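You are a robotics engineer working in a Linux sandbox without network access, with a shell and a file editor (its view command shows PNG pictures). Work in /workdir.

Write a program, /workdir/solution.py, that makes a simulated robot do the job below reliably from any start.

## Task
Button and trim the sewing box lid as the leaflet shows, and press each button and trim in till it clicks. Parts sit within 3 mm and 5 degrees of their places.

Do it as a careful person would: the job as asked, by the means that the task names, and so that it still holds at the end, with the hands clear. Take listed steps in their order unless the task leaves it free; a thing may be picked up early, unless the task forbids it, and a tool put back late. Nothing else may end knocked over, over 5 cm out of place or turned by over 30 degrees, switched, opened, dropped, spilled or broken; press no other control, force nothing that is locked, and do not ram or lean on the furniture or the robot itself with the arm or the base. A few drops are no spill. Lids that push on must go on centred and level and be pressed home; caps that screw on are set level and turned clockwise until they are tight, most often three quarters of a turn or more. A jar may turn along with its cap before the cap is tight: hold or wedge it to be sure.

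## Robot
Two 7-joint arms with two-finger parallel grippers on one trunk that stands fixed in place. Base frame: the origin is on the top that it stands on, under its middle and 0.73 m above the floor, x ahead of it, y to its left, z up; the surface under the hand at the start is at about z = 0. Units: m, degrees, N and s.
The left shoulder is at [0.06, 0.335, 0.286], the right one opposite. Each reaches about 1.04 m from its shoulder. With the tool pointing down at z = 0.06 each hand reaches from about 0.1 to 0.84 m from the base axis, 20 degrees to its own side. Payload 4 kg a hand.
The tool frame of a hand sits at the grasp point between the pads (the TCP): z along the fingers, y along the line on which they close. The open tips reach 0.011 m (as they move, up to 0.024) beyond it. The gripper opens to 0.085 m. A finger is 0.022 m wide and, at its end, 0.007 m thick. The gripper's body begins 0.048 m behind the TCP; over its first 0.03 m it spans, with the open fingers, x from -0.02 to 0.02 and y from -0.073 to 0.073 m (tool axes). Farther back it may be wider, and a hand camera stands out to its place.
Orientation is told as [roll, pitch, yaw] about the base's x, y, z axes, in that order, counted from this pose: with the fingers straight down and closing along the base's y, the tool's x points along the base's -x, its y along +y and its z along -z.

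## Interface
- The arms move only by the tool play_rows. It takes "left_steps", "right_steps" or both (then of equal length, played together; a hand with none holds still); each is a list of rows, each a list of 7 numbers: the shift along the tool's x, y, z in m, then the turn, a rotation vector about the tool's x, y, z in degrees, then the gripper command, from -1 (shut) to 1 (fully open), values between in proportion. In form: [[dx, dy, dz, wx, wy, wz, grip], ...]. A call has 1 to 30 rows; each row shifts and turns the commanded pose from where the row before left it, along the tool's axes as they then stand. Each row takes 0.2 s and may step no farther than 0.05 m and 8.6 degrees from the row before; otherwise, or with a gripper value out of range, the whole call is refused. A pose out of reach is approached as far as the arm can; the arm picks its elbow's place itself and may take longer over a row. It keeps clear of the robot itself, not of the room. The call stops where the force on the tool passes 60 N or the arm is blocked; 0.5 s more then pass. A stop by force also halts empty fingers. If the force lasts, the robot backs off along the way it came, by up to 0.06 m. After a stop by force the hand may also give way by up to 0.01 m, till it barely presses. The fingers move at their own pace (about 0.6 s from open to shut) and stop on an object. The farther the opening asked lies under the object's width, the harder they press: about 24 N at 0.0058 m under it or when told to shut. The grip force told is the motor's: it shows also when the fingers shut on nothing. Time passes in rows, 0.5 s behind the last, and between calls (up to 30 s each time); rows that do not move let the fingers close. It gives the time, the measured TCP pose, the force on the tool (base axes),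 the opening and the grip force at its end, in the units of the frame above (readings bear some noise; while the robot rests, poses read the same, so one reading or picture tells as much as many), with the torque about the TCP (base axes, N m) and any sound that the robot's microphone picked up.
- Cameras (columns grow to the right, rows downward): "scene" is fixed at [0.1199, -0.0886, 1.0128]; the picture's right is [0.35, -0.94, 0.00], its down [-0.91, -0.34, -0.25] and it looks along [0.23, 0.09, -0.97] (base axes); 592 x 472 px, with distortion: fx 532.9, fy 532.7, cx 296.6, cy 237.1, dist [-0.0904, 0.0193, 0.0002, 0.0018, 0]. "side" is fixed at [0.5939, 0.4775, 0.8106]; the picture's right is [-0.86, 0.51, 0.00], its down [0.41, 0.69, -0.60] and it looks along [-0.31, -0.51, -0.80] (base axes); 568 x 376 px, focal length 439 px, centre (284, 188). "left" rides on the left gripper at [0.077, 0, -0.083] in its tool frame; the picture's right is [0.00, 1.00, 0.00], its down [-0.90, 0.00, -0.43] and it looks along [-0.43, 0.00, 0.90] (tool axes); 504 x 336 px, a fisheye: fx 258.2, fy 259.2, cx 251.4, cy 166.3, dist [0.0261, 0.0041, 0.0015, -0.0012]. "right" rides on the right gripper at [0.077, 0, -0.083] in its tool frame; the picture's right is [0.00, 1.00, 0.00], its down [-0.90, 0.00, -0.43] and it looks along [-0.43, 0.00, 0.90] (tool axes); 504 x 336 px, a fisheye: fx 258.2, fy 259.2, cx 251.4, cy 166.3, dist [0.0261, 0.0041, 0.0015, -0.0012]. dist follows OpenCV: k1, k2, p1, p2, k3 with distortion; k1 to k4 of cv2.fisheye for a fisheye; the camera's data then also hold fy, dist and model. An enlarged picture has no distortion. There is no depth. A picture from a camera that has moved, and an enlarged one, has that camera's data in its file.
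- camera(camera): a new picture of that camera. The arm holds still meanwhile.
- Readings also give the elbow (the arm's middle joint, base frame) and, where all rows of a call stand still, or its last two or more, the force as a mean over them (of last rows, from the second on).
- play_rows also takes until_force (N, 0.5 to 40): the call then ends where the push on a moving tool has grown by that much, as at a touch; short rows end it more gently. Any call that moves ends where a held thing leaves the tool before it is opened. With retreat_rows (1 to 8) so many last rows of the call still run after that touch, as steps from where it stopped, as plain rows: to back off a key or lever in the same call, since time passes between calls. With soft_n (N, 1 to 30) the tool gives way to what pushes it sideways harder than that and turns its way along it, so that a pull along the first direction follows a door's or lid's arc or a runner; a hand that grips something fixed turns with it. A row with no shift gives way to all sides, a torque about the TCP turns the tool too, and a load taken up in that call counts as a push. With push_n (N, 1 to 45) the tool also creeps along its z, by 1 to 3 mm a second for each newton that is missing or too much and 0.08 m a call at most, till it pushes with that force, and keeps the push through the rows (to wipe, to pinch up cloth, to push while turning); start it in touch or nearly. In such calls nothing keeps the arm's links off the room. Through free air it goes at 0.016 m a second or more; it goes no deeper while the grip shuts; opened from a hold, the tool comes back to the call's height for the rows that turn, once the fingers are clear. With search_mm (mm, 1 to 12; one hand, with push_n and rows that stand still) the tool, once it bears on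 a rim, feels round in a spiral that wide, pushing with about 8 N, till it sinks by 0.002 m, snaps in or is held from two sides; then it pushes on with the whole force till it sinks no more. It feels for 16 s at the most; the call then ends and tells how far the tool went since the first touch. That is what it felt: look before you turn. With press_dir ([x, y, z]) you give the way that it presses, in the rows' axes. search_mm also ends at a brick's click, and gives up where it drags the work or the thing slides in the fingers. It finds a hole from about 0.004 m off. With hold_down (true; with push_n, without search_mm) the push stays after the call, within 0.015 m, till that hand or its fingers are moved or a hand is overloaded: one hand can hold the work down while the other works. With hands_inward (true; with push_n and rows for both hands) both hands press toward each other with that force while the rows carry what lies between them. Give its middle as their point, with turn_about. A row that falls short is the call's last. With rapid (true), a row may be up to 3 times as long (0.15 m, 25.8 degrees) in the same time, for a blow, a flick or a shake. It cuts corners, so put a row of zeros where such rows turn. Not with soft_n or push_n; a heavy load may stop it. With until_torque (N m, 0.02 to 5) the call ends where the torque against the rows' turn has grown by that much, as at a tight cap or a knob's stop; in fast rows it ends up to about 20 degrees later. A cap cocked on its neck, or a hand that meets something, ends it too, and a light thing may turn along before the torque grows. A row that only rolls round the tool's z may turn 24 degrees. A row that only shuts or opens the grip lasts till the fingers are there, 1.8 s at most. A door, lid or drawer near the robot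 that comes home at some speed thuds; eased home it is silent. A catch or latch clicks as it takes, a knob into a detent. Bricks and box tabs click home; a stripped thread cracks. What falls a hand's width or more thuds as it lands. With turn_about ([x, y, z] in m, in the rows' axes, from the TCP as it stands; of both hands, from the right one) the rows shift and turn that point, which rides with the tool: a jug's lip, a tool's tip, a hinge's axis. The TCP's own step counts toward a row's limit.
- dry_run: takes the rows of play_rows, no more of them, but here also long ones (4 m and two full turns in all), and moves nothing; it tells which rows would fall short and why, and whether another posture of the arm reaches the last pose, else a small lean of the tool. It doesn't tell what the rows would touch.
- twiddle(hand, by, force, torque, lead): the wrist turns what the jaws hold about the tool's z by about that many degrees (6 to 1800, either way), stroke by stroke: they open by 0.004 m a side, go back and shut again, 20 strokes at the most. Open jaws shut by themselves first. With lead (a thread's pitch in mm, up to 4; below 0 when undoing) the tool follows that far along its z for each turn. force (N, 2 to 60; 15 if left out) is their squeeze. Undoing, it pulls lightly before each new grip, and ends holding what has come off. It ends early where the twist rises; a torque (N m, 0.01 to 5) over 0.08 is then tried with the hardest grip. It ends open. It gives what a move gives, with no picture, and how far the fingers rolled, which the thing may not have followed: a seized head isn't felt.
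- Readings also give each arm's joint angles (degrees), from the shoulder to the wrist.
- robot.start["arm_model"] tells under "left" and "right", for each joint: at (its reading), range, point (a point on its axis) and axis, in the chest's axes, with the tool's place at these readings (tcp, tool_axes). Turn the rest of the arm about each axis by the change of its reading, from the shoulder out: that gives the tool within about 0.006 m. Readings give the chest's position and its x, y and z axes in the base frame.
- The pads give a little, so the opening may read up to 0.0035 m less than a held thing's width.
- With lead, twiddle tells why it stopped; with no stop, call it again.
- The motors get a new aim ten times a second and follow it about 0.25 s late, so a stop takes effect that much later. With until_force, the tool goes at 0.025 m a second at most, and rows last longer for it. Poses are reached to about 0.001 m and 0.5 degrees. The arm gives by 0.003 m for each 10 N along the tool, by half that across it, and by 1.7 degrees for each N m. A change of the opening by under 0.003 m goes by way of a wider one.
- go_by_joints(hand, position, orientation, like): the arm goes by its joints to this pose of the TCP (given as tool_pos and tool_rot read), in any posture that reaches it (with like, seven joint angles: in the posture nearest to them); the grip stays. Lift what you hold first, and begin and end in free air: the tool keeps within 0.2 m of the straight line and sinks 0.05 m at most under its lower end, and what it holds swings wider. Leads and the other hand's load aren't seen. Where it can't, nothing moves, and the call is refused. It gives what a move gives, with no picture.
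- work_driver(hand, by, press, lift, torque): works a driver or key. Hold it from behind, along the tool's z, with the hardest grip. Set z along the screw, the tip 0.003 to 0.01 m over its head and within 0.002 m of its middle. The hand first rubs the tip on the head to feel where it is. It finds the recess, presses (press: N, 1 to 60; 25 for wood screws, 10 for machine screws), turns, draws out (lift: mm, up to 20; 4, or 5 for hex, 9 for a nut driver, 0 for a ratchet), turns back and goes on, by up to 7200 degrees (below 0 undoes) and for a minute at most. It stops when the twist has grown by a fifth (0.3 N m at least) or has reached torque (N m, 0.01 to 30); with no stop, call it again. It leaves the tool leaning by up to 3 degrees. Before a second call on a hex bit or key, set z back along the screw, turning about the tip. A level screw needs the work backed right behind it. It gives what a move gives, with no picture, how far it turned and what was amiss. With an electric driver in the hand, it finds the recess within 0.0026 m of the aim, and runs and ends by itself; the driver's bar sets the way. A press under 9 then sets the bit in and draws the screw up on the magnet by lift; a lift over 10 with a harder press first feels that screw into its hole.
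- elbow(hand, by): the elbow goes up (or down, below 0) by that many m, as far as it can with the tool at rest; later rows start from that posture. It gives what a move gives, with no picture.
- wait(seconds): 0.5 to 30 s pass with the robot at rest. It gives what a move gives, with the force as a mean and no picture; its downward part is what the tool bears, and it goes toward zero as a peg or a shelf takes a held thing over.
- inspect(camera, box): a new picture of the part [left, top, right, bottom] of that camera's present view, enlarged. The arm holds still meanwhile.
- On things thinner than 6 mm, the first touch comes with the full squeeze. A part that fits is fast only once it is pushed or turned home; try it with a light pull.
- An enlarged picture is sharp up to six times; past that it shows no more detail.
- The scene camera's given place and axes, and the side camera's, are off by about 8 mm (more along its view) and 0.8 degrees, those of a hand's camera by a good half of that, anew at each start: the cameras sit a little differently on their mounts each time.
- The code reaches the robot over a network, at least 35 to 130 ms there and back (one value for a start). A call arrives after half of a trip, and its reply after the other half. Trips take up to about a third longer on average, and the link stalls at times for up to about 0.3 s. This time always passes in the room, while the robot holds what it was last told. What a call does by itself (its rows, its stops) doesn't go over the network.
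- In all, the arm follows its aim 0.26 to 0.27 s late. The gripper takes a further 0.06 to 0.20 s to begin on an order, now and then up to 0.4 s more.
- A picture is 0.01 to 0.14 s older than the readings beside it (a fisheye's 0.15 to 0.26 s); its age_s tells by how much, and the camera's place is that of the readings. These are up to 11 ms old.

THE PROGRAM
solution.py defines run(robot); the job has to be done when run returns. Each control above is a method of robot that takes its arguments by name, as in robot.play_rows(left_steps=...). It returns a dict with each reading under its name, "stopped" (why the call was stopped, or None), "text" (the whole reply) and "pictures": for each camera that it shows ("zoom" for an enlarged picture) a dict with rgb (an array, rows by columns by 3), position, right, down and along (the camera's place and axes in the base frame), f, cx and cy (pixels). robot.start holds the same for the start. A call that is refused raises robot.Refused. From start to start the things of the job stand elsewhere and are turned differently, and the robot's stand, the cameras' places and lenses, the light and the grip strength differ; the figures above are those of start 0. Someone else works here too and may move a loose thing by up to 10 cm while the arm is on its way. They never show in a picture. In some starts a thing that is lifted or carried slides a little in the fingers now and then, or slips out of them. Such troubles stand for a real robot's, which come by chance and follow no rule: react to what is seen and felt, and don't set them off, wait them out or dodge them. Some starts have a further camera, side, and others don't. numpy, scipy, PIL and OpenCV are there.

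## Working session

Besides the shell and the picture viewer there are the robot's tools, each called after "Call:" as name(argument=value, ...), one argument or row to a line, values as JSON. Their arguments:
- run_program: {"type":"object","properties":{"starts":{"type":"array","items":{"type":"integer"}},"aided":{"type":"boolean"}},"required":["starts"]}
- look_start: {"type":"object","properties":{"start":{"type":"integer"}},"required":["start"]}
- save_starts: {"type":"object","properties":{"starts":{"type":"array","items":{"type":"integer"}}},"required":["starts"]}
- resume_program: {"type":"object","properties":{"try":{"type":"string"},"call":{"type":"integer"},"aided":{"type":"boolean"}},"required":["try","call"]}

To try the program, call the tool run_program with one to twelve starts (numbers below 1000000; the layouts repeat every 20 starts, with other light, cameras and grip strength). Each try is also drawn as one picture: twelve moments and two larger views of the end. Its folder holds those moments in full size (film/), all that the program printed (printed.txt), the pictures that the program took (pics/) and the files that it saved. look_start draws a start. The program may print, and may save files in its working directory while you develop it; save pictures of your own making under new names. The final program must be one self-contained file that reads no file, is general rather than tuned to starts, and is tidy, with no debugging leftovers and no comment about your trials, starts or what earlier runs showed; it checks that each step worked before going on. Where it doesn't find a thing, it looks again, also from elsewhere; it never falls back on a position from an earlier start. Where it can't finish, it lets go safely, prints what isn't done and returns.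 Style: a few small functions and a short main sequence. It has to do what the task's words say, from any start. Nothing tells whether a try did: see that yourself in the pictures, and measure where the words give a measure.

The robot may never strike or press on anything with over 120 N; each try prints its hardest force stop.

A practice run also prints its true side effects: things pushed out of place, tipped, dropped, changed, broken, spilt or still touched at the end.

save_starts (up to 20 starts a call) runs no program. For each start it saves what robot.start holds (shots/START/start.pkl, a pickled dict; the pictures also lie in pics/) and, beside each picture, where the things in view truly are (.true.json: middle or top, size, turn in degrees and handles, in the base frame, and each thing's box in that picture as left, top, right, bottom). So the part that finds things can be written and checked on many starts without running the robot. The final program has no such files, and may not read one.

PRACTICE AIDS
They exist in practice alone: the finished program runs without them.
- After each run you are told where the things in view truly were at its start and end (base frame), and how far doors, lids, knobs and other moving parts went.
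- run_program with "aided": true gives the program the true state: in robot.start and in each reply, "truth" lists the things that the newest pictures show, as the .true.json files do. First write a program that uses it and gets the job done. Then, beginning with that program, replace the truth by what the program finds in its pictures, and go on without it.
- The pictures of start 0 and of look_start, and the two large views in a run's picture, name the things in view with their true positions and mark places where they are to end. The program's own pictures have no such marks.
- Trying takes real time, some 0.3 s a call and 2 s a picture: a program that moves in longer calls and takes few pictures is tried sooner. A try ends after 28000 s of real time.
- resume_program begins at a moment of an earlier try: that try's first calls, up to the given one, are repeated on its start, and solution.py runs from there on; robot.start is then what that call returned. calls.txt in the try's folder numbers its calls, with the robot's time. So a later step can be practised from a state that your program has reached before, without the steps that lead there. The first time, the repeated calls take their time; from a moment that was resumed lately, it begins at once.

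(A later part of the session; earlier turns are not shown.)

```bash
cd /workdir && cat src/h_handle.py src/m_main.py
```

```text
# ---------------------------------------------------------------- handling parts

MAX_LEAN = 22  # the most that a part may lean in the fingers when it is put in
LYING = 58  # the lean of a button that lies on its rim and the tip of its pin


def lean_of(hold):
    return angle(hold[:3, 2], Z)


def trim_holds(kind):
    ways = [(roll, 0, deep) for roll in range(0, 360, 90) for deep in (True, False)]
    ways += [(0, pitch, True) for pitch in (-19, -10, 10, 19)]
    for (roll, pitch, deep), spin, along in itertools.product(ways, (0, 180), range(-50, 51, 10)):
        width, height = kind.size[[2, 1] if roll % 180 else [1, 2]]
        depth = height / 2 - (2 + abs(pitch) / 7) * MM if deep else 4.5 * MM - height / 2
        middle = shift(TIP * Z) @ turn(Y * pitch) @ shift([along * MM, 0, -depth])
        cost = (2.5 + abs(abs(along) - 40) / 80 if roll else abs(along) / 25) + abs(pitch) / 8 + 2 * (not deep)
        yield cost, middle @ turn(Z * spin) @ turn(X * roll) @ shift(Z * kind.size[2] / 2), width


def button_holds(kind):
    ways = [*itertools.product((*range(-120, 121, 10), 170, 180, 190), (4, 2.5)), (0, -1.5)]
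    for (lean, depth), aside, spin in itertools.product(ways, (0, -6, 6), range(0, 360, 15)):
        by_pin = lean > 120
        cost = 2.5 + abs(lean - 180) / 30 if by_pin else abs(lean) / 50 + 2 * (abs(lean) > MAX_LEAN)
        hold = shift([aside * MM, 0, TIP - depth * MM]) @ turn(Y * lean) @ turn(Z * spin)
        underside, width = (-8 * MM, 4 * MM) if by_pin else (5 * MM, kind.size[1])
        yield cost + (4 - depth) / 4 + abs(aside) / 10, hold @ shift(Z * underside), width


def holds(kind):
    """Ways to hold a part: (cost, its pose in the tool frame, its width between the fingers)."""
    return button_holds(kind) if kind.is_button else trim_holds(kind)


def above(pose):
    """Where the hand waits before it goes down to the pose."""
    way = Z - pose[:3, 2]
    return shift(way / way[2] * max(95 * MM - pose[2, 3], 35 * MM)) @ pose


def hazard(bench, ground, pose, opening):
    """A cost for having the hand down at the pose; infinite where it does not fit."""
    def nears_lid(margin):
        return (fingers[:, 2] - lid_heights(bench.seats, apply(inv(bench.lid), fingers), margin)).min() < 0.5 * MM

    fingers, body = apply(pose, finger_points(opening)), apply(pose, HAND_BODY)
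    if nears_lid(0.5 * MM) or body[:, 2].min() < 15 * MM:
        return np.inf
    free = clearance(np.vstack([fingers, body, apply(above(pose), HAND_BODY)]), bench.obstacles)
    if free < 6 * MM:
        return np.inf
    return nears_lid(3 * MM) + max(0, 1.5 - free / (20 * MM)) + ground.risk(np.vstack([fingers, body]))


def upright(pose):
    return shift(pose[:3, 3]) @ turn(Z * yaw_of(-pose[:, 0])) @ DOWN


def lookout(pose):
    """Where the hand's camera sees the seat past the part that is to go in at the pose."""
    return shift(42 * MM * Z) @ pose @ shift(25 * MM * Y)


def placings(bench, arm, kind, hold):
    """(seat, tool pose) for the open seats that the arm reaches with a part held so."""
    for seat, spin in itertools.product(bench.open_seats(), range(0, 360, 90 if kind.is_button else 180)):
        pose = bench.lid @ seat.pose @ turn(Z * spin) @ inv(hold)
        if seat.kind is kind and arm.effort(pose, lookout(pose), upright(pose)) < np.inf and arm.room(lookout(pose)) > 0:
            yield seat, pose


def grasps(bench, kind, part, ground):
    """(cost, arm, tool pose, the part's width, opening) for the ways to pick the part up."""
    caution = 1 + min(sum(norm((failed - part)[:2, 3]) < 40 * MM for failed in bench.failed_grasps), 3)
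    for (cost, hold, width), gap in itertools.product(holds(kind), (9 * MM, 5 * MM)):
        pose = part @ inv(hold)
        if angle(pose[:3, 2], -Z) > 56:
            continue
        cost += caution * hazard(bench, ground, pose, width + gap) + 3 * MM / gap + angle(pose[:3, 2], -Z) / 80
        for arm in bench.arms if cost < np.inf else ():
            effort = arm.effort(pose, above(pose)) / 400 + 0.5 * arm.is_parked
            if effort < np.inf:
                useless = lean_of(hold) < MAX_LEAN and not any(placings(bench, arm, kind, hold))
                yield cost + effort + 4 * useless, arm, pose, width, width + gap


def likeness(pose, other):
    return np.exp(-(norm((pose - other)[:3, 3]) / (25 * MM)) ** 2 - (norm(rotvec(inv(other) @ pose)) / 40) ** 2)


def follow(arms, kind, pose):
    """How well the part matches near the pose where it is thought to be, and its pose there."""
    middle = kind.middle(pose)
    outlines = [Outline(arm.zoom(middle, kind.size[0] / 2 + 20 * MM), kind, middle) for arm in arms]
    return refine(outlines, pose, (4, 3, 3, 2, 1.5, 1, 0.7, 0.5, 0.5))


def grip(arm, kind, part, width):
    arm.jaws(0)
    if abs(arm.width - width) > 3.5 * MM:
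        arm.jaws(max(arm.width, width) + 6 * MM)
        raise Setback(f"the fingers did not get the {kind.name}")
    arm.kind, arm.hold = kind, inv(arm.pose) @ part
    arm.hold[1, 3] -= kind.middle(arm.hold)[1]


def let_go(arm, gap):
    arm.jaws(arm.width + gap)
    arm.kind = None


def pick(bench, kind, part, ground):
    """Picks up the part; returns the arm that holds it."""
    options = cheapest_first(grasps(bench, kind, part, ground))
    for _ in options[:8]:
        _, arm, pose, width, opening = min(
            options, key=lambda grasp: grasp[0] + sum(likeness(grasp[2], failed) for failed in bench.failed_grasps))
        bench.failed_grasps.append(pose)
        bench.other(arm).park()
        arm.jaws(opening)
        with suppress(Blocked):
            arm.travel(above(pose))
            arm.check_reach(pose)
            match, seen = follow([arm], kind, part)
            if match < kind.least_match / 2 or angle(kind.middle(seen) - arm.eye, kind.middle(part) - arm.eye) > 1:
                raise Setback(f"the {kind.name} is not where it was")
            arm.settle(pose, step=2.5 * MM, until_force=4)
            if norm((arm.pose - pose)[:3, 3]) > 3 * MM:
                raise Setback(f"the fingers met something on their way to the {kind.name}")
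            grip(arm, kind, part, width)
            arm.rise()
            bench.failed_grasps.pop()
            return arm
    raise Setback(f"the {kind.name} cannot be reached")


def resting_places(bench, arm, area, ground):
    """(cost, tool pose) for ways to lay the held part down with room to take it up again from behind."""
    kind, hold = arm.kind, arm.hold
    attitude = DOWN @ turn(-Y * np.clip(lean_of(hold) - LYING, -45, 45) * np.copysign(kind.is_button, hold[0, 2]))
    lowest = apply(attitude, np.vstack([finger_points(arm.width), apply(hold, kind.extremes)]))[:, 2].min()
    attitude = shift([*-kind.middle(attitude @ hold)[:2], 0.7 * MM - lowest]) @ attitude
    margin = rings([(r, r / 4) for r in range(0, 71, 10)], 24)
    for spot, yaw in itertools.product(area + grid(range(-75, 76, 25), range(-100, 101, 25), [0]), range(0, 360, 30)):
        pose = flat(*spot[:2], yaw) @ attitude
        again = (shift(spot + 14 * MM * Z) @ turn(Z * (yaw_of((pose @ hold)[:, 2]) + 180)) @ DOWN
                 @ turn(Y * 45) @ shift(-21 * MM * Z))
        effort = arm.effort(pose, above(pose), again, above(again)) / 400
        if effort < np.inf:
            under = apply(pose @ hold, np.linspace(kind.tips[0], kind.tips[-1], 3)) * [1, 1, 0]
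            crowding = ground.risk((under[:, None] + margin).reshape(-1, 3))
            crowding += max(0, 1.5 - clearance(apply(again, -WRIST * Z[None]), bench.obstacles) / 0.15)
            yield effort + crowding + sum(hazard(bench, ground, p, 32 * MM) for p in (pose, again)), pose


def lay_down(bench, arm):
    """Lays the held part on bare table, a button so that it can be taken by its head; returns where."""
    options = []
    for aside in (-0.08, 0.08, -0.24):
        area = np.array([bench.lid[0, 3] / 2, aside * arm.mirror[1, 1], 0])
        picture = arm.look(area, 0.17, distances=(0.38, 0.44))
        options += resting_places(bench, arm, area, Ground(picture, area)) if picture else []
        if any(cost < 1.6 for cost, _ in options):
            break
    for _, pose in cheapest_first(options)[:30]:
        with suppress(Blocked):
            arm.travel(above(pose))
            arm.check_reach(pose)
            arm.settle(pose, step=2.5 * MM, until_force=3)
            let_go(arm, 9 * MM)
            arm.line(above(pose), step=8 * MM)
            return apply(pose, TIP * Z)
    raise Setback("there is no bare place on the table")


def hand_over(bench, giver):
    """Passes a part that is held the wrong way round to the other hand, which it returns."""
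    def back(pose):
        return pose @ shift(-70 * MM * Z)

    kind, taker, options = giver.kind, bench.other(giver), []
    straight = [(cost + 4 * (not any(placings(bench, taker, kind, hold))), hold, width)
                for cost, hold, width in holds(kind)
                if lean_of(hold) < 1 and (kind.is_button or abs((inv(hold) - inv(giver.hold))[0, 3]) > 37 * MM)]
    for lean, roll in itertools.product((45, 90), range(0, 360, 90)):
        give = shift([0.39, 0, 0.22]) @ turn(-X * lean * giver.mirror[1, 1]) @ DOWN @ turn(Z * roll) @ shift(-TIP * Z)
        for cost, hold, width in straight:
            take = give @ giver.hold @ inv(hold)
            cost += (giver.effort(give, back(give)) + taker.effort(take, back(take))) / 400
            cost += 2 * kind.is_button * abs(take[:, 1] @ give[:, 1])  # crossed jaws set a button straight
            options.append((cost + angle(take[:3, 2], give[:3, 2] * [1, -1, 1]) / 20, give, hold, width))
    _, give, hold, width = min(options, key=lambda option: option[0])
    giver.travel(back(give))
    taker.jaws(width + 12 * MM)
    taker.travel(back(give @ giver.hold @ inv(hold)))
    giver.settle(give)
    expected = giver.pose @ giver.hold
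    _, part = follow([giver, taker], kind, expected)
    if kind.is_button:
        part = shift(kind.middle(part) - kind.middle(expected)) @ expected
    if taker.settle(part @ inv(hold), step=3 * MM, until_force=4):
        taker.line(back(taker.pose))
        raise Setback("the hands touched")
    try:
        grip(taker, kind, part, width)
        let_go(giver, 14 * MM)
    finally:
        for arm in (giver, taker):
            arm.line(back(arm.pose), step=10 * MM)
    giver.park()
    return taker


def push_in(arm, pose):
    """Lowers the held part toward its seated pose, feeling round for the holes if need be; tells if it went in."""
    def is_in():
        return -3 * MM < (arm.pose - pose)[2, 3] < pin * (1 if "snap" in arm.sounds else 0.7)

    pin, arm.sounds = arm.kind.tips[0, 2], ""
    arm.settle(shift((pin + 9 * MM) * Z) @ pose, step=4 * MM, until_force=4)
    short = 7 * MM if arm.kind.is_button else -6 * MM  # the fingers stay out of the pad's dimples
    arm.line(shift(short * Z) @ pose, step=1.2 * MM, until_force=7)
    if not is_in():
        arm.play([[0] * 6] * 2, push_n=8, search_mm=6, press_dir=(-pose[2, :3]).tolist())
    return is_in()


def insert(bench, arm):
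    """Sets the held part's pins into the holes of an open seat, lets go and returns that seat."""
    def cost(placing):
        seat, pose = placing
        return tried.count(seat) + arm.effort(pose) / 2000 + norm(pose[:3, 3] - apply(other.mirror, SHOULDER))

    other, tried = bench.other(arm), []
    for attempt in range(3):
        if attempt:
            arm.rise()
            bench.measure_lid(other)
            other.park()
        for seat, pose in sorted(placings(bench, arm, arm.kind, arm.hold), key=cost)[:1]:
            tried.append(seat)
            arm.travel(lookout(pose))
            if (bench.sees_hole(arm, seat) or attempt) and push_in(arm, pose):
                let_go(arm, 9 * MM if arm.pose[2, 3] - TIP > PAD[2] else 4.5 * MM)
                arm.line(arm.pose @ shift(-26 * MM * Z), step=6 * MM)
                return seat
    raise Setback(f"the {arm.kind.name} does not go in")


def press_home(bench, arm, seat):
    """Presses on the part over each pin with shut fingers, till it has clicked and sits at its depth."""
    ridge = np.linspace(*apply(bench.lid, seat.holes[[0, -1]]), 11) + (seat.kind.size[2] + TIP) * Z
    tops = [shift(point - arm.pose[:3, 3]) @ upright(arm.pose) for point in ridge]
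    tops = [top for top in tops if arm.effort(top) < np.inf] or [tops[5]]
    arm.jaws(0)
    for force in (8, 20):
        proud = 0
        for top in (tops[0], tops[-1])[:len(seat.holes)]:
            arm.settle(shift(14 * MM * Z) @ top)
            arm.line(shift(-9 * MM * Z) @ top, step=1 * MM, until_force=force)
            proud = max(proud, abs((arm.pose - top)[2, 3]))
            arm.line(shift(14 * MM * Z) @ top)
        if proud > 4 * MM or proud < 2 * MM and "snap" in arm.sounds:
            break
    arm.rise()
    if proud > 1 * MM and "snap" not in arm.sounds:
        raise Setback(f"the {seat.kind.name} has not clicked home")
    seat.done = True


def go_over(bench, seat):
    """Brings an empty hand over the seat and returns that arm."""
    _, hold, _ = cheapest_first(holds(seat.kind))[0]
    options = [(arm.effort(pose), arm, pose) for arm in bench.arms
               for target, pose in placings(bench, arm, seat.kind, hold) if target is seat]
    for _, arm, pose in cheapest_first(options):
        with suppress(Blocked):
            bench.other(arm).park()
            arm.travel(above(pose))
            arm.sounds = ""
            return arm
    raise Setback(f"the {seat.kind.name} cannot be reached")


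def free_hands(bench):
    """Lifts the hands clear and lays down what they hold, if need be right where they are."""
    for arm in bench.arms:
        with suppress(Setback):
            arm.rise()
    for arm in bench.arms:
        with suppress(Setback):
            if arm.kind:
                bench.other(arm).park()
                lay_down(bench, arm)
        with suppress(Setback):
            if arm.kind:
                arm.line(shift(-Z * arm.pose[2, 3]) @ arm.pose, step=4 * MM, until_force=3)
                let_go(arm, 9 * MM)
        arm.rise()


# ---------------------------------------------------------------- the job

def fit(bench, kind, place):
    """Takes the part at or near the place, turns it pins down, puts it in and presses it home."""
    for _ in range(4):
        part, ground = bench.examine(kind, place)
        for seat in bench.seats_holding(kind, part):
            if seat.kind is kind:
                return press_home(bench, go_over(bench, seat), seat)
        arm = pick(bench, kind, part, ground)
        if lean_of(arm.hold) > (150 if kind.is_button else MAX_LEAN):
            arm = hand_over(bench, arm)
        if lean_of(arm.hold) < MAX_LEAN:
            return press_home(bench, arm, insert(bench, arm))
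        place = lay_down(bench, arm)
    raise Setback(f"the {kind.name} cannot be turned the right way up")


def do_step(bench, step):
    """Fits all parts of one step of the leaflet."""
    kind, places, setbacks = step[0].kind, [], 0
    bench.false_leads, bench.failed_grasps = [], []
    while wanted := sum(not seat.done for seat in step):
        places = places or bench.survey(kind)[:wanted + len(bench.false_leads) // 2]
        if not places or setbacks > 24:
            raise Setback(f"no further {kind.name} could be fitted")
        place = places.pop(0)
        try:
            fit(bench, kind, place)
        except Setback as setback:
            print(f"Looking again: {setback}.")
            setbacks += 1
            if isinstance(setback, NotFound):
                bench.false_leads.append(place)
            else:
                free_hands(bench)
                places = [apply(arm.pose, TIP * Z) for arm in bench.arms if not arm.is_parked][:1]


def run(robot):
    steps = leaflet_steps()
    bench = Bench(robot, [seat for step in steps for seat in step])
    try:
        bench.get_ready()
        for step in steps:
            do_step(bench, step)
    except (Setback, robot.Refused) as trouble:
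        print(f"Stopped: {trouble}.")
        free_hands(bench)
    bench.park()
    missing = [seat.kind.name for seat in bench.open_seats()]
    print(f"Not done: {', '.join(missing)}." if missing else "All buttons and trims are pressed home.")
```

```bash
cd /workdir && cat src/a_geometry.py src/b_parts.py src/f_arm.py
```

```text
"""Buttons and trims the sewing box lid in the leaflet's order.

Poses are 4 x 4 matrices in the base frame. A part's frame sits in the middle
of its underside, with z along its pins and, for a trim, x along its length.
"""
import itertools
from contextlib import suppress

import cv2
import numpy as np
from numpy.linalg import inv, norm
from scipy import ndimage
from scipy.optimize import least_squares
from scipy.signal import fftconvolve
from scipy.spatial import ConvexHull
from scipy.spatial.transform import Rotation

MM = 0.001
X, Y, Z = np.eye(3)
DOWN = np.diag([-1.0, 1.0, -1.0, 1.0])


class Setback(Exception):
    """A step did not work; the job goes on from a fresh look."""


class NotFound(Setback):
    """A closer look does not show the part."""


class Blocked(Setback):
    """An arm cannot get to a pose."""


# ---------------------------------------------------------------- geometry

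def unit(v):
    return v / np.maximum(norm(v, axis=-1, keepdims=True), 1e-12)


def angle(a, b):
    return np.degrees(np.arccos(np.clip(unit(a) @ unit(b), -1, 1)))


def shift(v):
    pose = np.eye(4)
    pose[:len(v), 3] = v
    return pose


def turn(degrees):
    """The rotation by a rotation vector in degrees."""
    pose = np.eye(4)
    pose[:3, :3] = cv2.Rodrigues(np.radians(degrees))[0]
    return pose


def swing(a, b):
    """The shortest rotation that takes direction a to b."""
    return turn(unit(np.cross(a, b)) * angle(a, b))


def about(point, rotation):
    return shift(point) @ rotation @ shift(-point)


def facing(point, eye):
    """A pose at the point whose z looks at the eye."""
    return shift(point) @ swing(Z, eye - point + 1e-6 * X)


def rotvec(pose):
    return Rotation.from_matrix(pose[:3, :3]).as_rotvec(degrees=True)


def roll_pitch_yaw(pose):
    yaw = yaw_of(pose[:, 0])
    rest = turn(-Z * yaw) @ pose
    return np.array([yaw_of([rest[1, 1], -rest[1, 2]]), yaw_of([rest[0, 0], -rest[2, 0]]), yaw])


def flat(x, y, yaw):
    return shift([x, y]) @ turn(Z * yaw)


def apply(pose, points):
    return points @ pose[:3, :3].T + pose[:3, 3]


def heading(degrees):
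    return turn(Z * degrees)[:3, 0]


def slant(azimuth, degrees):
    """The direction that leans by so many degrees from straight up toward the azimuth."""
    return turn(heading(azimuth + 90) * degrees)[:3, 2]


def yaw_of(direction):
    return np.degrees(np.arctan2(direction[1], direction[0]))


def grid(xs, ys, zs):
    """All combinations of coordinates given in mm, as points in m."""
    return np.array(list(itertools.product(xs, ys, zs)), float) * MM


def rings(profile, count):
    """Points on circles about z, each given as (radius, z) in mm."""
    around = np.linspace(0, 2 * np.pi, count, endpoint=False)
    return np.array([(r * np.cos(a), r * np.sin(a), z) for r, z in profile for a in around]) * MM


def cheapest_first(options):
    """The options whose cost, their first item, is finite."""
    return sorted((option for option in options if option[0] < np.inf), key=lambda option: option[0])


def solid(points):
    return np.unique(ConvexHull(points).equations.round(6), axis=0)


def clearance(points, solids):
    """How far the nearest of the points keeps from the convex solids."""
    return min((points @ s[:, :3].T + s[:, 3]).max(1).min() for s in solids)


def is_hidden(point, eye, solids):
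    return clearance(np.linspace(point, eye, 100), solids) < 8 * MM


# ---------------------------------------------------------------- the kit

FRAME = np.array([260, 190, 26]) * MM
PAD = np.array([206, 136, 34.5]) * MM
DIMPLE = 8 * MM  # how far the pad keeps from a seated button


class Kind:
    """A kind of part: a convex body, its pins, and marks whose outlines show in pictures."""

    def __init__(self, name, body, tips, marks):
        self.name, self.body, self.tips = name, body, tips
        self.size, self.extremes = np.ptp(body, axis=0), np.vstack([body, tips])
        self.is_button = len(tips) == 1
        self.least_match = 0.16 if self.is_button else 0.07
        pin = rings([(1.9, -tips[0, 2] / MM), (1.9, -2), (1, 0)], 8)
        self.marks = marks + [pin + tip for tip in tips]

    def middle(self, pose):
        return apply(pose, -Z * self.size[2] / 2)


def button(colour):
    profile = [(9.8, 0), (10.8, -1.2), (10.8, -9.3), (8.2, -11.6), (3.5, -13)]
    creases = [rings([(10.7, -1)], 32), rings([(10.6, -9.3)], 32)]
    return Kind(f"{colour} button", rings(profile, 32), grid([0], [0], [14]), creases)


def trim(name, half, pin, pitch):
    faces = [grid([-half, half], [-7, 7], [z]) for z in (0, -10)]
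    heads = [rings([(4.3, -10.2)], 12) + X * i * pitch * MM for i in (-5, 0, 5)]
    return Kind(f"{name} trim", np.vstack(faces), grid([-pin, pin], [0], [9]), faces + heads)


YELLOW, CREAM = button("yellow"), button("cream")
LONG, SHORT = trim("long", 123, 92, 11.58), trim("short", 73.8, 50, 11.08)


class Seat:
    """The place of one part, in the lid's frame."""

    def __init__(self, kind, x, y, yaw=0):
        self.kind, self.done = kind, False
        self.pose = shift(np.array([x, y, 28 if kind.is_button else 26]) * MM) @ turn(Z * yaw) @ DOWN
        self.holes = apply(self.pose, kind.tips * [1, 1, 0])

    def covers(self, points, margin):
        return (abs(apply(inv(self.pose), points)) < self.kind.size / 2 + margin)[..., :2].all(-1)


def lid_heights(seats, points, margin):
    """How high the lid, with the parts that are in it, stands within the margin of points given in its frame."""
    on_pad, on_frame = ((abs(points[:, :2]) < size / 2 + margin).all(1) for size in (PAD[:2], FRAME[:2]))
    heights = np.select([on_pad, on_frame], [PAD[2], FRAME[2]])
    for seat in seats if on_frame.any() else ():
        if seat.kind.is_button:
            heights[seat.covers(points, DIMPLE - margin)] = seat.pose[2, 3]
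        if seat.done:
            heights[seat.covers(points, margin)] = seat.pose[2, 3] + seat.kind.size[2]
    return heights


def leaflet_steps():
    return [[Seat(YELLOW, x, y) for x, y in ((0, -42), (0, 42), (-35, 0), (35, 0))],
            [Seat(CREAM, x, y) for x in (-70, 70) for y in (-42, 42)],
            [Seat(LONG, 0, y) for y in (-83, 83)],
            [Seat(SHORT, x, 0, 90) for x in (-118, 118)]]


# ---------------------------------------------------------------- arms

SHOULDER = np.array([0.06, 0.335, 0.286])
UPPER_ARM, FOREARM, WRIST = 0.4208, 0.3143, 0.3095
FULL_OPENING = 85 * MM
TIP = 24 * MM  # how far the fingertips reach beyond the TCP
CRUISE = 0.33  # a height at which the hand clears the leaflets
PARKED = np.array([-40, 5, 0, 100, 0, 75])
FINGER = np.vstack([
    grid(np.linspace(-11, 11, 5), [0, 7], [24, 20]), grid([-11, 0, 11], [0, 7], range(16, -9, -4)),
    grid([-8, 0, 8], [13], [17, 5, -7]), grid([-17, 0, 17], [0, 15, 31], [-16, -30])])
HAND_BODY = np.vstack([
    grid([-20, 0, 20], [-68, -45, 45, 68], [-55, -76]),
    grid([-55, -40], [-16, 0, 16], [-78, -98, -117]),
    grid([66], [-16, 16], [-90]), grid([89], [-16, 0, 16], [-80]), grid([99], [-16, 0, 16], [-102]),
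    grid([50, 80], [-45, 0, 45], [-138, -160]),
    rings([(39, z) for z in range(-98, -220, -30)] + [(48, z) for z in range(-240, -350, -35)], 12)])
TRUNK = [solid(rings([(50, 0), (50, 60)], 12)),
         solid(grid([-120, 80], [-29, 29], [82, 108])),
         solid(np.vstack([grid([-20, 20], [-20, 20], [60]), grid([-140, -80], [-20, 20], [700])])),
         *(solid(rings([(55, 0), (55, 340)], 12) + SHOULDER * [1, side, 0]) for side in (1, -1))]


def finger_points(opening):
    one = FINGER + Y * opening / 2
    return np.vstack([one, one * [1, -1, 1]])


class Arm:
    """One arm with its gripper and camera."""

    def __init__(self, robot, name, obstacles):
        self.robot, self.name, self.obstacles = robot, name, obstacles
        self.mirror = np.diag([1.0, 1.0 if name == "left" else -1.0, 1.0, 1.0])
        self.opening = FULL_OPENING
        self.kind, self.hold = None, None  # what it holds, and that part's pose in the tool frame
        self.sounds = ""
        self.rest()
        self.camera = Camera(robot, name)
        self.mount = inv(self.pose) @ self.camera.view.pose

    def read(self, reply):
        name = self.name
        self.pose = shift(reply[f"{name}_tool_pos"])
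        self.pose[:3, :3] = Rotation.from_euler("xyz", reply[f"{name}_tool_rot"], degrees=True).as_matrix()
        self.pose = self.pose @ DOWN
        self.joints = np.array(reply[f"{name}_joint angles"])
        self.force = np.array(reply[f"{name}_ft_force"])
        self.width = reply[f"{name}_gripper_width"]
        self.sounds += str(reply.get("heard", ""))
        if self.kind and self.width < 1.5 * MM:
            lost, self.kind = self.kind, None
            raise Setback(f"the {lost.name} slipped out of the fingers")
        return reply["stopped"]

    def rest(self):
        self.read(self.robot.wait(seconds=0.5))

    def posture(self, pose):
        """Joint angles for the pose with the elbow up, or None if out of reach."""
        pose = self.mirror @ pose @ self.mirror
        wrist = apply(pose, -WRIST * Z) - SHOULDER
        span = norm(wrist)
        if not 0.27 < span < 0.715:
            return None
        azimuth = np.degrees(np.arctan2(wrist[1], wrist[0]))
        lift = np.degrees(np.arccos((UPPER_ARM ** 2 + span ** 2 - FOREARM ** 2) / (2 * UPPER_ARM * span)))
        bend = np.degrees(np.arccos((span ** 2 - UPPER_ARM ** 2 - FOREARM ** 2) / (2 * UPPER_ARM * FOREARM)))
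        lean = angle(wrist, Z) - lift
        hand = (turn(Z * azimuth) @ turn(Y * (lean + bend))).T @ pose
        roll = (np.degrees(np.arctan2(hand[1, 2], hand[0, 2])) + 180) % 360 - 180
        if abs(roll) > 125:
            roll -= 180 * np.sign(roll)
        hand = turn(-Z * roll) @ hand
        pitch = np.degrees(np.arctan2(hand[0, 2], hand[2, 2]))
        spin = np.degrees(np.arctan2(-hand[1, 0], -hand[1, 1]))
        if abs(azimuth) > 110 or abs(pitch) > 110 or abs(spin) > 165:
            return None
        return np.array([-azimuth, lean, 0, bend, roll, pitch, spin])

    def pose_at(self, joints):
        a, b, c, d, e, f, g = joints
        chain = (shift(SHOULDER) @ turn(-Z * a) @ turn(Y * b) @ turn(Z * c) @ shift(UPPER_ARM * Z) @ turn(Y * d)
                 @ turn(Z * e) @ shift(FOREARM * Z) @ turn(Y * f) @ turn(Z * (g - 180)) @ shift(WRIST * Z))
        return self.mirror @ chain @ self.mirror

    def effort(self, *poses):
        """Degrees that the busiest joint turns on the way to any of the poses."""
        return max(np.inf if q is None else abs(q - self.joints).max() for q in map(self.posture, poses))

    def room(self, pose):
        """Free space round the hand and its load, above all that lies on the table."""
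        load = [apply(self.hold, self.kind.extremes)] if self.kind else []
        points = apply(pose, np.vstack([HAND_BODY, finger_points(self.width), *load]))
        return min(clearance(points, self.obstacles), points[:, 2].min() - 45 * MM)

    def is_clear(self, start, goal):
        ends = min(self.room(self.pose_at(start)), self.room(self.pose_at(goal)), 25 * MM)
        return all(self.room(self.pose_at(q)) > ends - 4 * MM for q in np.linspace(start, goal, 25))

    def by_joints(self, joints):
        """Goes to the posture; a wide swing that the robot refuses is made in two halves."""
        pose, halfway = self.pose_at(joints), (self.joints + joints) / 2
        angles = roll_pitch_yaw(pose @ DOWN)
        try:
            stopped = self.read(self.robot.go_by_joints(
                hand=self.name, position=pose[:3, 3].tolist(), orientation=angles.tolist(), like=joints.tolist()))
        except self.robot.Refused as refusal:
            if norm((self.pose_at(halfway) - (self.pose + pose) / 2)[:3, 3]) < 0.12:
                raise Blocked(str(refusal)) from refusal
            self.by_joints(halfway)
            self.by_joints(joints)
        else:
            if stopped:
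                raise Blocked(stopped)

    def travel(self, pose):
        """Goes to the pose through free air, by way of higher places if need be."""
        def detours(end):
            inward = X * (np.clip(end[0, 3], 0.22, 0.42) - end[0, 3])
            steps = (0.05 * Z, 0.05 * Z + inward, (CRUISE - end[2, 3]) * Z)
            return [[]] + [[shift(step) @ end] for step in steps]

        routes = [a + b + [pose] for a in detours(self.pose) for b in detours(pose)]
        for route in sorted(routes, key=len):
            postures = [self.joints] + [self.posture(p) for p in route]
            if all(q is not None for q in postures) and all(map(self.is_clear, postures, postures[1:])):
                for joints in postures[1:]:
                    self.by_joints(joints)
                return
        raise Blocked("there is no free way")

    @property
    def is_parked(self):
        return np.abs(PARKED - self.joints[:6]).max() < 20

    def park(self):
        if not self.is_parked:
            self.travel(self.pose_at([*PARKED, np.clip(self.joints[6], -60, 60)]))

    @property
    def grip_order(self):
        return float(min(2 * self.opening / FULL_OPENING - 1, 1))

    def play(self, steps, **options):
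        rows = [[*map(float, step), self.grip_order] for step in steps]
        return self.read(self.robot.play_rows(**{f"{self.name}_steps": rows}, **options))

    def line(self, pose, step=20 * MM, **options):
        """Moves straight to the pose; returns why it stopped early, if it did."""
        change = inv(self.pose) @ pose
        way, spin = change[:3, 3], rotvec(change)
        count = int(min(max(norm(way) / step, norm(spin) / 6), 27)) + 1
        steps = [[*apply(turn(-spin * i / count), way / count), *(spin / count)] for i in range(count)]
        return self.play(steps + [[0] * 6] * 2, **options)

    def check_reach(self, pose):
        """Asks the robot whether the straight way to the pose is within reach and clear of its own body."""
        change = inv(self.pose) @ pose
        row = [*change[:3, 3].tolist(), *rotvec(change).tolist(), self.grip_order]
        if "every row is in reach" not in self.robot.dry_run(**{f"{self.name}_steps": [row]})["text"]:
            raise Blocked("the place is out of reach")

    def settle(self, pose, **options):
        """Moves straight to the pose and corrects what the arm misses."""
        for _ in range(4):
            stopped = self.line(pose, **options)
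            if stopped or norm((self.pose - pose)[:3, 3]) < 0.7 * MM:
                return stopped
        return None

    def rise(self, height=105 * MM):
        if self.pose[2, 3] < height:
            self.line(shift(Z * (height - self.pose[2, 3])) @ self.pose, step=10 * MM)

    def jaws(self, opening):
        self.opening = opening
        self.play([[0] * 6])

    @property
    def eye(self):
        return apply(self.pose, self.mount[:3, 3])

    def zoom(self, point, radius):
        self.rest()
        self.camera.view.pose = self.pose @ self.mount
        return self.camera.zoom(point, radius)

    def viewpoints(self, point, radius, direction, distance, yaws=range(0, 360, 15)):
        """Poses, as upright as can be, from which the camera sees the point past the fingers."""
        spread = min(np.degrees(np.arctan(radius / distance)), 23)
        for yaw in yaws:
            upright = turn(Z * yaw) @ DOWN
            x, y, z = sight = apply(upright.T, -direction)
            ahead = np.clip(np.degrees(np.arctan2(-x, z)), spread - 10.5, 35.5 - spread)
            aside = np.clip(np.degrees(np.arcsin(y)), spread - 40, 40 - spread)
            attitude = upright @ swing(apply(turn(-Y * ahead) @ turn(-X * aside), Z), sight)
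            pose = shift(point + direction * distance) @ attitude @ shift(-self.mount[:3, 3])
            if self.posture(pose) is not None and self.room(pose) > 25 * MM:
                yield pose

    def look(self, point, radius, direction=Z, distances=(0.3, 0.36, 0.42), **options):
        """A picture of the point from the given direction, or None if the arm can't get there."""
        for distance in distances:
            if is_hidden(point, point + direction * distance, self.obstacles):
                break
            for pose in sorted(self.viewpoints(point, radius, direction, distance, **options), key=self.effort)[:3]:
                with suppress(Blocked):
                    self.travel(pose)
                    return self.zoom(point, radius)
        return None
```

```bash
cd /workdir && cat src/g_bench.py
```

```text
# ---------------------------------------------------------------- looking about

class Bench:
    """The robot and what it knows of its workplace."""

    def __init__(self, robot, seats):
        self.seats, self.lid, self.obstacles = seats, None, list(TRUNK)
        self.arms = [Arm(robot, name, self.obstacles) for name in ("left", "right")]
        self.scene = Camera(robot, "scene")
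        self.false_leads, self.failed_grasps = [], []

    def other(self, arm):
        return self.arms[arm is self.arms[0]]

    def open_seats(self):
        return [seat for seat in self.seats if not seat.done]

    def arms_for(self, point):
        """The arms, first the one that works best at the point."""
        return sorted(self.arms, key=lambda arm: abs(norm((point - apply(arm.mirror, SHOULDER))[:2]) - 0.42))

    def look_down(self, point, radius, distances):
        """The arm that gets a picture of the point from above, and that picture; the other arm makes way."""
        for arm in self.arms_for(point):
            self.other(arm).park()
            picture = arm.look(point, radius, distances=distances)
            if picture:
                return arm, picture
        raise NotFound("no hand gets a view of that place")

    def park(self):
        for arm in self.arms:
            with suppress(Blocked):
                arm.park()

    def scene_views(self):
        self.park()
        for place in grid([360], [-100, -350, 150], [20]):
            yield self.scene.zoom(place, 0.32), place, 0.32

    def hand_views(self):
        for y, x in itertools.product(range(400, -700, -200), (160, 340, 520)):
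            place = np.array([x, y, 20]) * MM
            with suppress(Setback):
                yield self.look_down(place, 0.22, (0.42, 0.36))[1], place, 0.14

    def seek_lid(self):
        for picture, place, _ in itertools.chain(self.scene_views(), self.hand_views()):
            with suppress(Setback):
                return find_pad(picture, place)
        raise Setback("the lid is nowhere to be seen")

    def seek_leaflet(self):
        """Adds the leaflet to the obstacles; returns the arm that saw it, and the picture."""
        for arm, aside, lean in itertools.product(reversed(self.arms), (-0.06, 0.1, -0.2), (30, 15)):
            self.other(arm).park()
            picture = arm.look(self.lid[:3, 3] + [0.2, aside, 0.06], 0.25, slant(180, lean), (0.45, 0.52))
            if picture:
                with suppress(Setback):
                    self.obstacles += find_leaflet(picture, self.lid)
                    return arm, picture
        raise Setback("the leaflet is nowhere to be seen")

    def get_ready(self):
        """Finds the lid and the leaflet, and sets all cameras right on the lid."""
        for arm in self.arms:
            arm.rise(CRUISE)
        self.lid = self.seek_lid()
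        scout, leaflet = self.seek_leaflet()
        viewpoint = scout.pose
        for arm in (scout, self.other(scout)):
            self.measure_lid(arm, calibrate=True)
        leaflet.pose = viewpoint @ scout.mount
        with suppress(Setback):
            self.obstacles[:] = TRUNK + find_leaflet(leaflet, self.lid)
        self.park()
        with suppress(Setback):
            seen = find_pad(self.scene.zoom(self.lid[:3, 3], 0.22), self.lid[:3, 3])
            self.scene.view.pose = self.lid @ inv(seen) @ self.scene.view.pose

    def measure_lid(self, arm, calibrate=False):
        """Measures the lid's pose with an empty hand; to calibrate, also where that hand's camera sits."""
        side = arm.mirror[1, 1]
        for attempt in range(3):
            views = [(slant(120 * attempt, 10 * attempt), range(0, 360, 15))]
            if calibrate:
                views = [(slant(azimuth * side, lean), np.array([-15, 0, 15]) + yaw * side) for azimuth, lean, yaw in
                         ((0, 0, 0), (90, 18, 0), (200, 18, 90), (270, 18, 180), (90, 15, 180))]
            self.other(arm).park()
            middle = self.lid[:3, 3] + 27 * MM * Z
            pictures = [arm.look(middle, 0.16, direction, (0.36 - 0.09 * (i % 2), 0.32, 0.41), yaws=yaws)
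                        for i, (direction, yaws) in enumerate(views)]
            with suppress(Setback):
                self.lid, error = fit_lid([p for p in pictures if p], middle, self.open_seats())
                arm.mount = arm.mount @ error
                return
            self.lid = self.seek_lid()
        raise Setback("the lid cannot be measured")

    def sees_hole(self, arm, seat):
        """Whether the seat's hole that is nearest to the arm's camera is where it should be."""
        hole = min(apply(self.lid, seat.holes), key=lambda place: norm(place - arm.eye))
        picture = arm.zoom(hole, 30 * MM)
        return any(norm(apply(picture.pose, seen) - hole) < 1.8 * MM for _, seen in find_holes(picture, self.lid, [seat]))

    def loose_parts(self, kind, picture, around, reach):
        """Sightings other than drawings, fingers and seated parts; eyelets, false leads and far ones count less."""
        found = []
        screens = self.obstacles + [solid(apply(arm.pose, finger_points(arm.width))) for arm in self.arms]
        for score, pose in sightings(picture, kind, around, reach):
            place = pose[:3, 3]
            sight = apply(inv(self.lid), place + (picture.eye - place) * 14 * MM / (picture.eye - place)[2])
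            seats = [seat for seat in self.seats if seat.covers(sight, 2 * MM)]
            is_seated = any(seat.done and seat.kind.is_button == kind.is_button and
                            (kind.is_button or abs(inv(self.lid @ seat.pose) @ pose)[0, 0] > 0.99) for seat in seats)
            doubts = sum(norm((place - miss)[:2]) < 25 * MM for miss in self.false_leads) + (kind is YELLOW and any(seats))
            if not is_seated and not is_hidden(place, picture.eye, screens):
                found.append((score - 0.12 * doubts - 0.4 * max(norm(sight) - 0.35, 0), pose))
        return found

    def survey(self, kind):
        """Places where such parts seem to lie, the likeliest first."""
        with suppress(Setback):
            self.measure_lid(self.arms_for(self.lid[:3, 3])[0])
        leads, places = [], []
        for views in (self.scene_views(), self.hand_views()):
            leads += [(score, pose[:3, 3]) for view in views for score, pose in self.loose_parts(kind, *view)]
            leads.sort(key=lambda lead: -lead[0])
            if leads and leads[0][0] > (0.5 if kind.is_button else 0.35) + 0.03 * len(self.false_leads):
                break
        for score, place in leads:
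            if score > leads[0][0] - 0.2 and all(norm(place - known) > 20 * MM for known in places):
                places.append(place)
        return places

    def spot(self, kind, place):
        """The arm that looks down on the part at or near the place, its picture, and the sighting."""
        for _ in range(3):
            place = np.array([*place[:2], 20 * MM])
            arm, overview = self.look_down(place, 0.13 + kind.size[0] / 6, (0.3 + kind.size[0] / 4, 0.42))
            found = self.loose_parts(kind, overview, place, 0.12)
            if not found:
                raise NotFound(f"there is no {kind.name} at that place")
            _, sighting = max(found, key=lambda f: f[0] - 3 * norm(f[1][:3, 3] - place))
            if norm(sighting[:3, 3] - place) < 30 * MM:
                break
            place = sighting[:3, 3]
        return arm, overview, sighting

    def examine(self, kind, place):
        """The pose of the part at or near the place, and the ground round it."""
        arm, overview, sighting = self.spot(kind, place)
        place, radius = sighting[:3, 3], kind.size[0] / 2 + 25 * MM
        pictures, taken = [arm.zoom(place, radius)], []
        first = yaw_of(-place if kind.is_button else sighting[:, 0]) + 20 * (len(self.false_leads) % 3)
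        for lean, aside in itertools.product((32, 20), (90, -90, 45, -45, 135, -135, 0)):
            direction = slant(first + aside, lean)
            if len(taken) < 2 and all(angle(direction, d) > 35 for d in taken):
                picture = arm.look(place, radius, direction, np.array([0.24, 0.3, 0.38]) + kind.size[0] / 3)
                if picture:
                    pictures.append(picture)
                    taken.append(direction)
        match, pose = fit_part(pictures, kind, sighting)
        if not taken or match < kind.least_match or any(seat.done for seat in self.seats_holding(kind, pose)):
            raise NotFound(f"what lies there is no loose {kind.name}")
        return levelled(kind, pose), Ground(overview, place, apply(pose, kind.body))

    def seats_holding(self, kind, pose):
        """The seat, if any, whose holes have all the pins of a part in this pose."""
        tips = apply(inv(self.lid) @ pose, kind.tips)
        return [seat for seat in self.seats
                if norm(tips[:, None] - apply(seat.pose, seat.kind.tips), axis=-1).min(1).max() < 4.5 * MM]


def levelled(kind, pose):
    """The pose with its y level, and without a lean that is too small to be told from noise."""
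    if kind.is_button:
        axis = min([pose[:3, 2], Z, -Z], key=lambda a: angle(a, pose[:3, 2]) + 4.5 * any(a[:2]))
        attitude = turn(Z * yaw_of(axis)) @ turn(Y * angle(axis, Z))
    else:
        roll = (np.degrees(np.arctan2(pose[2, 1], pose[2, 2])) + 45) % 90 - 45
        attitude = shift(-pose[:3, 3]) @ pose @ turn(-X * roll * (abs(roll) < 12))
    return shift(kind.middle(pose)) @ attitude @ shift(Z * kind.size[2] / 2)


class Ground:
    """How high things may stand round a place, judged by their colours from above."""

    def __init__(self, picture, place, ignored=None):
        self.patch = patch = Patch(picture, shift([*place[:2], 12 * MM]), 0.2, 1 * MM)
        wood = np.hypot(patch.red - 0.23, patch.yellow - 0.33) < 0.12
        heights = np.select([~patch.seen, greyness(patch) > 0.5, wood], [36, 0, 20], 36).astype(np.uint8)
        heights[cv2.dilate(np.uint8(button_sightings(patch, CREAM)[0] > 0.55), patch.disc(10 * MM)) > 0] = 36
        if ignored is not None:
            outline = cv2.convexHull(np.int32(patch.pixels(ignored).round()))
            cv2.polylines(cv2.fillConvexPoly(heights, outline, 0), [outline], True, 0, 4)
        heights = cv2.dilate(cv2.medianBlur(heights, 5), patch.disc(2.5 * MM))
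        self.chances = {top * MM: ndimage.gaussian_filter(np.float32(heights == top), 3) for top in (20, 36)}

    def risk(self, points):
        """About the depth in cm to which the points may dip into things."""
        columns, rows = ((points - self.patch.pose[:3, 3])[:, :2] / self.patch.step + self.patch.middle).T
        depths = sum(ndimage.map_coordinates(chance, [rows, columns], order=1, cval=0.5) * (top - points[:, 2]).clip(0)
                     for top, chance in self.chances.items())
        return np.sort(depths)[-6:].mean() / (10 * MM)
```

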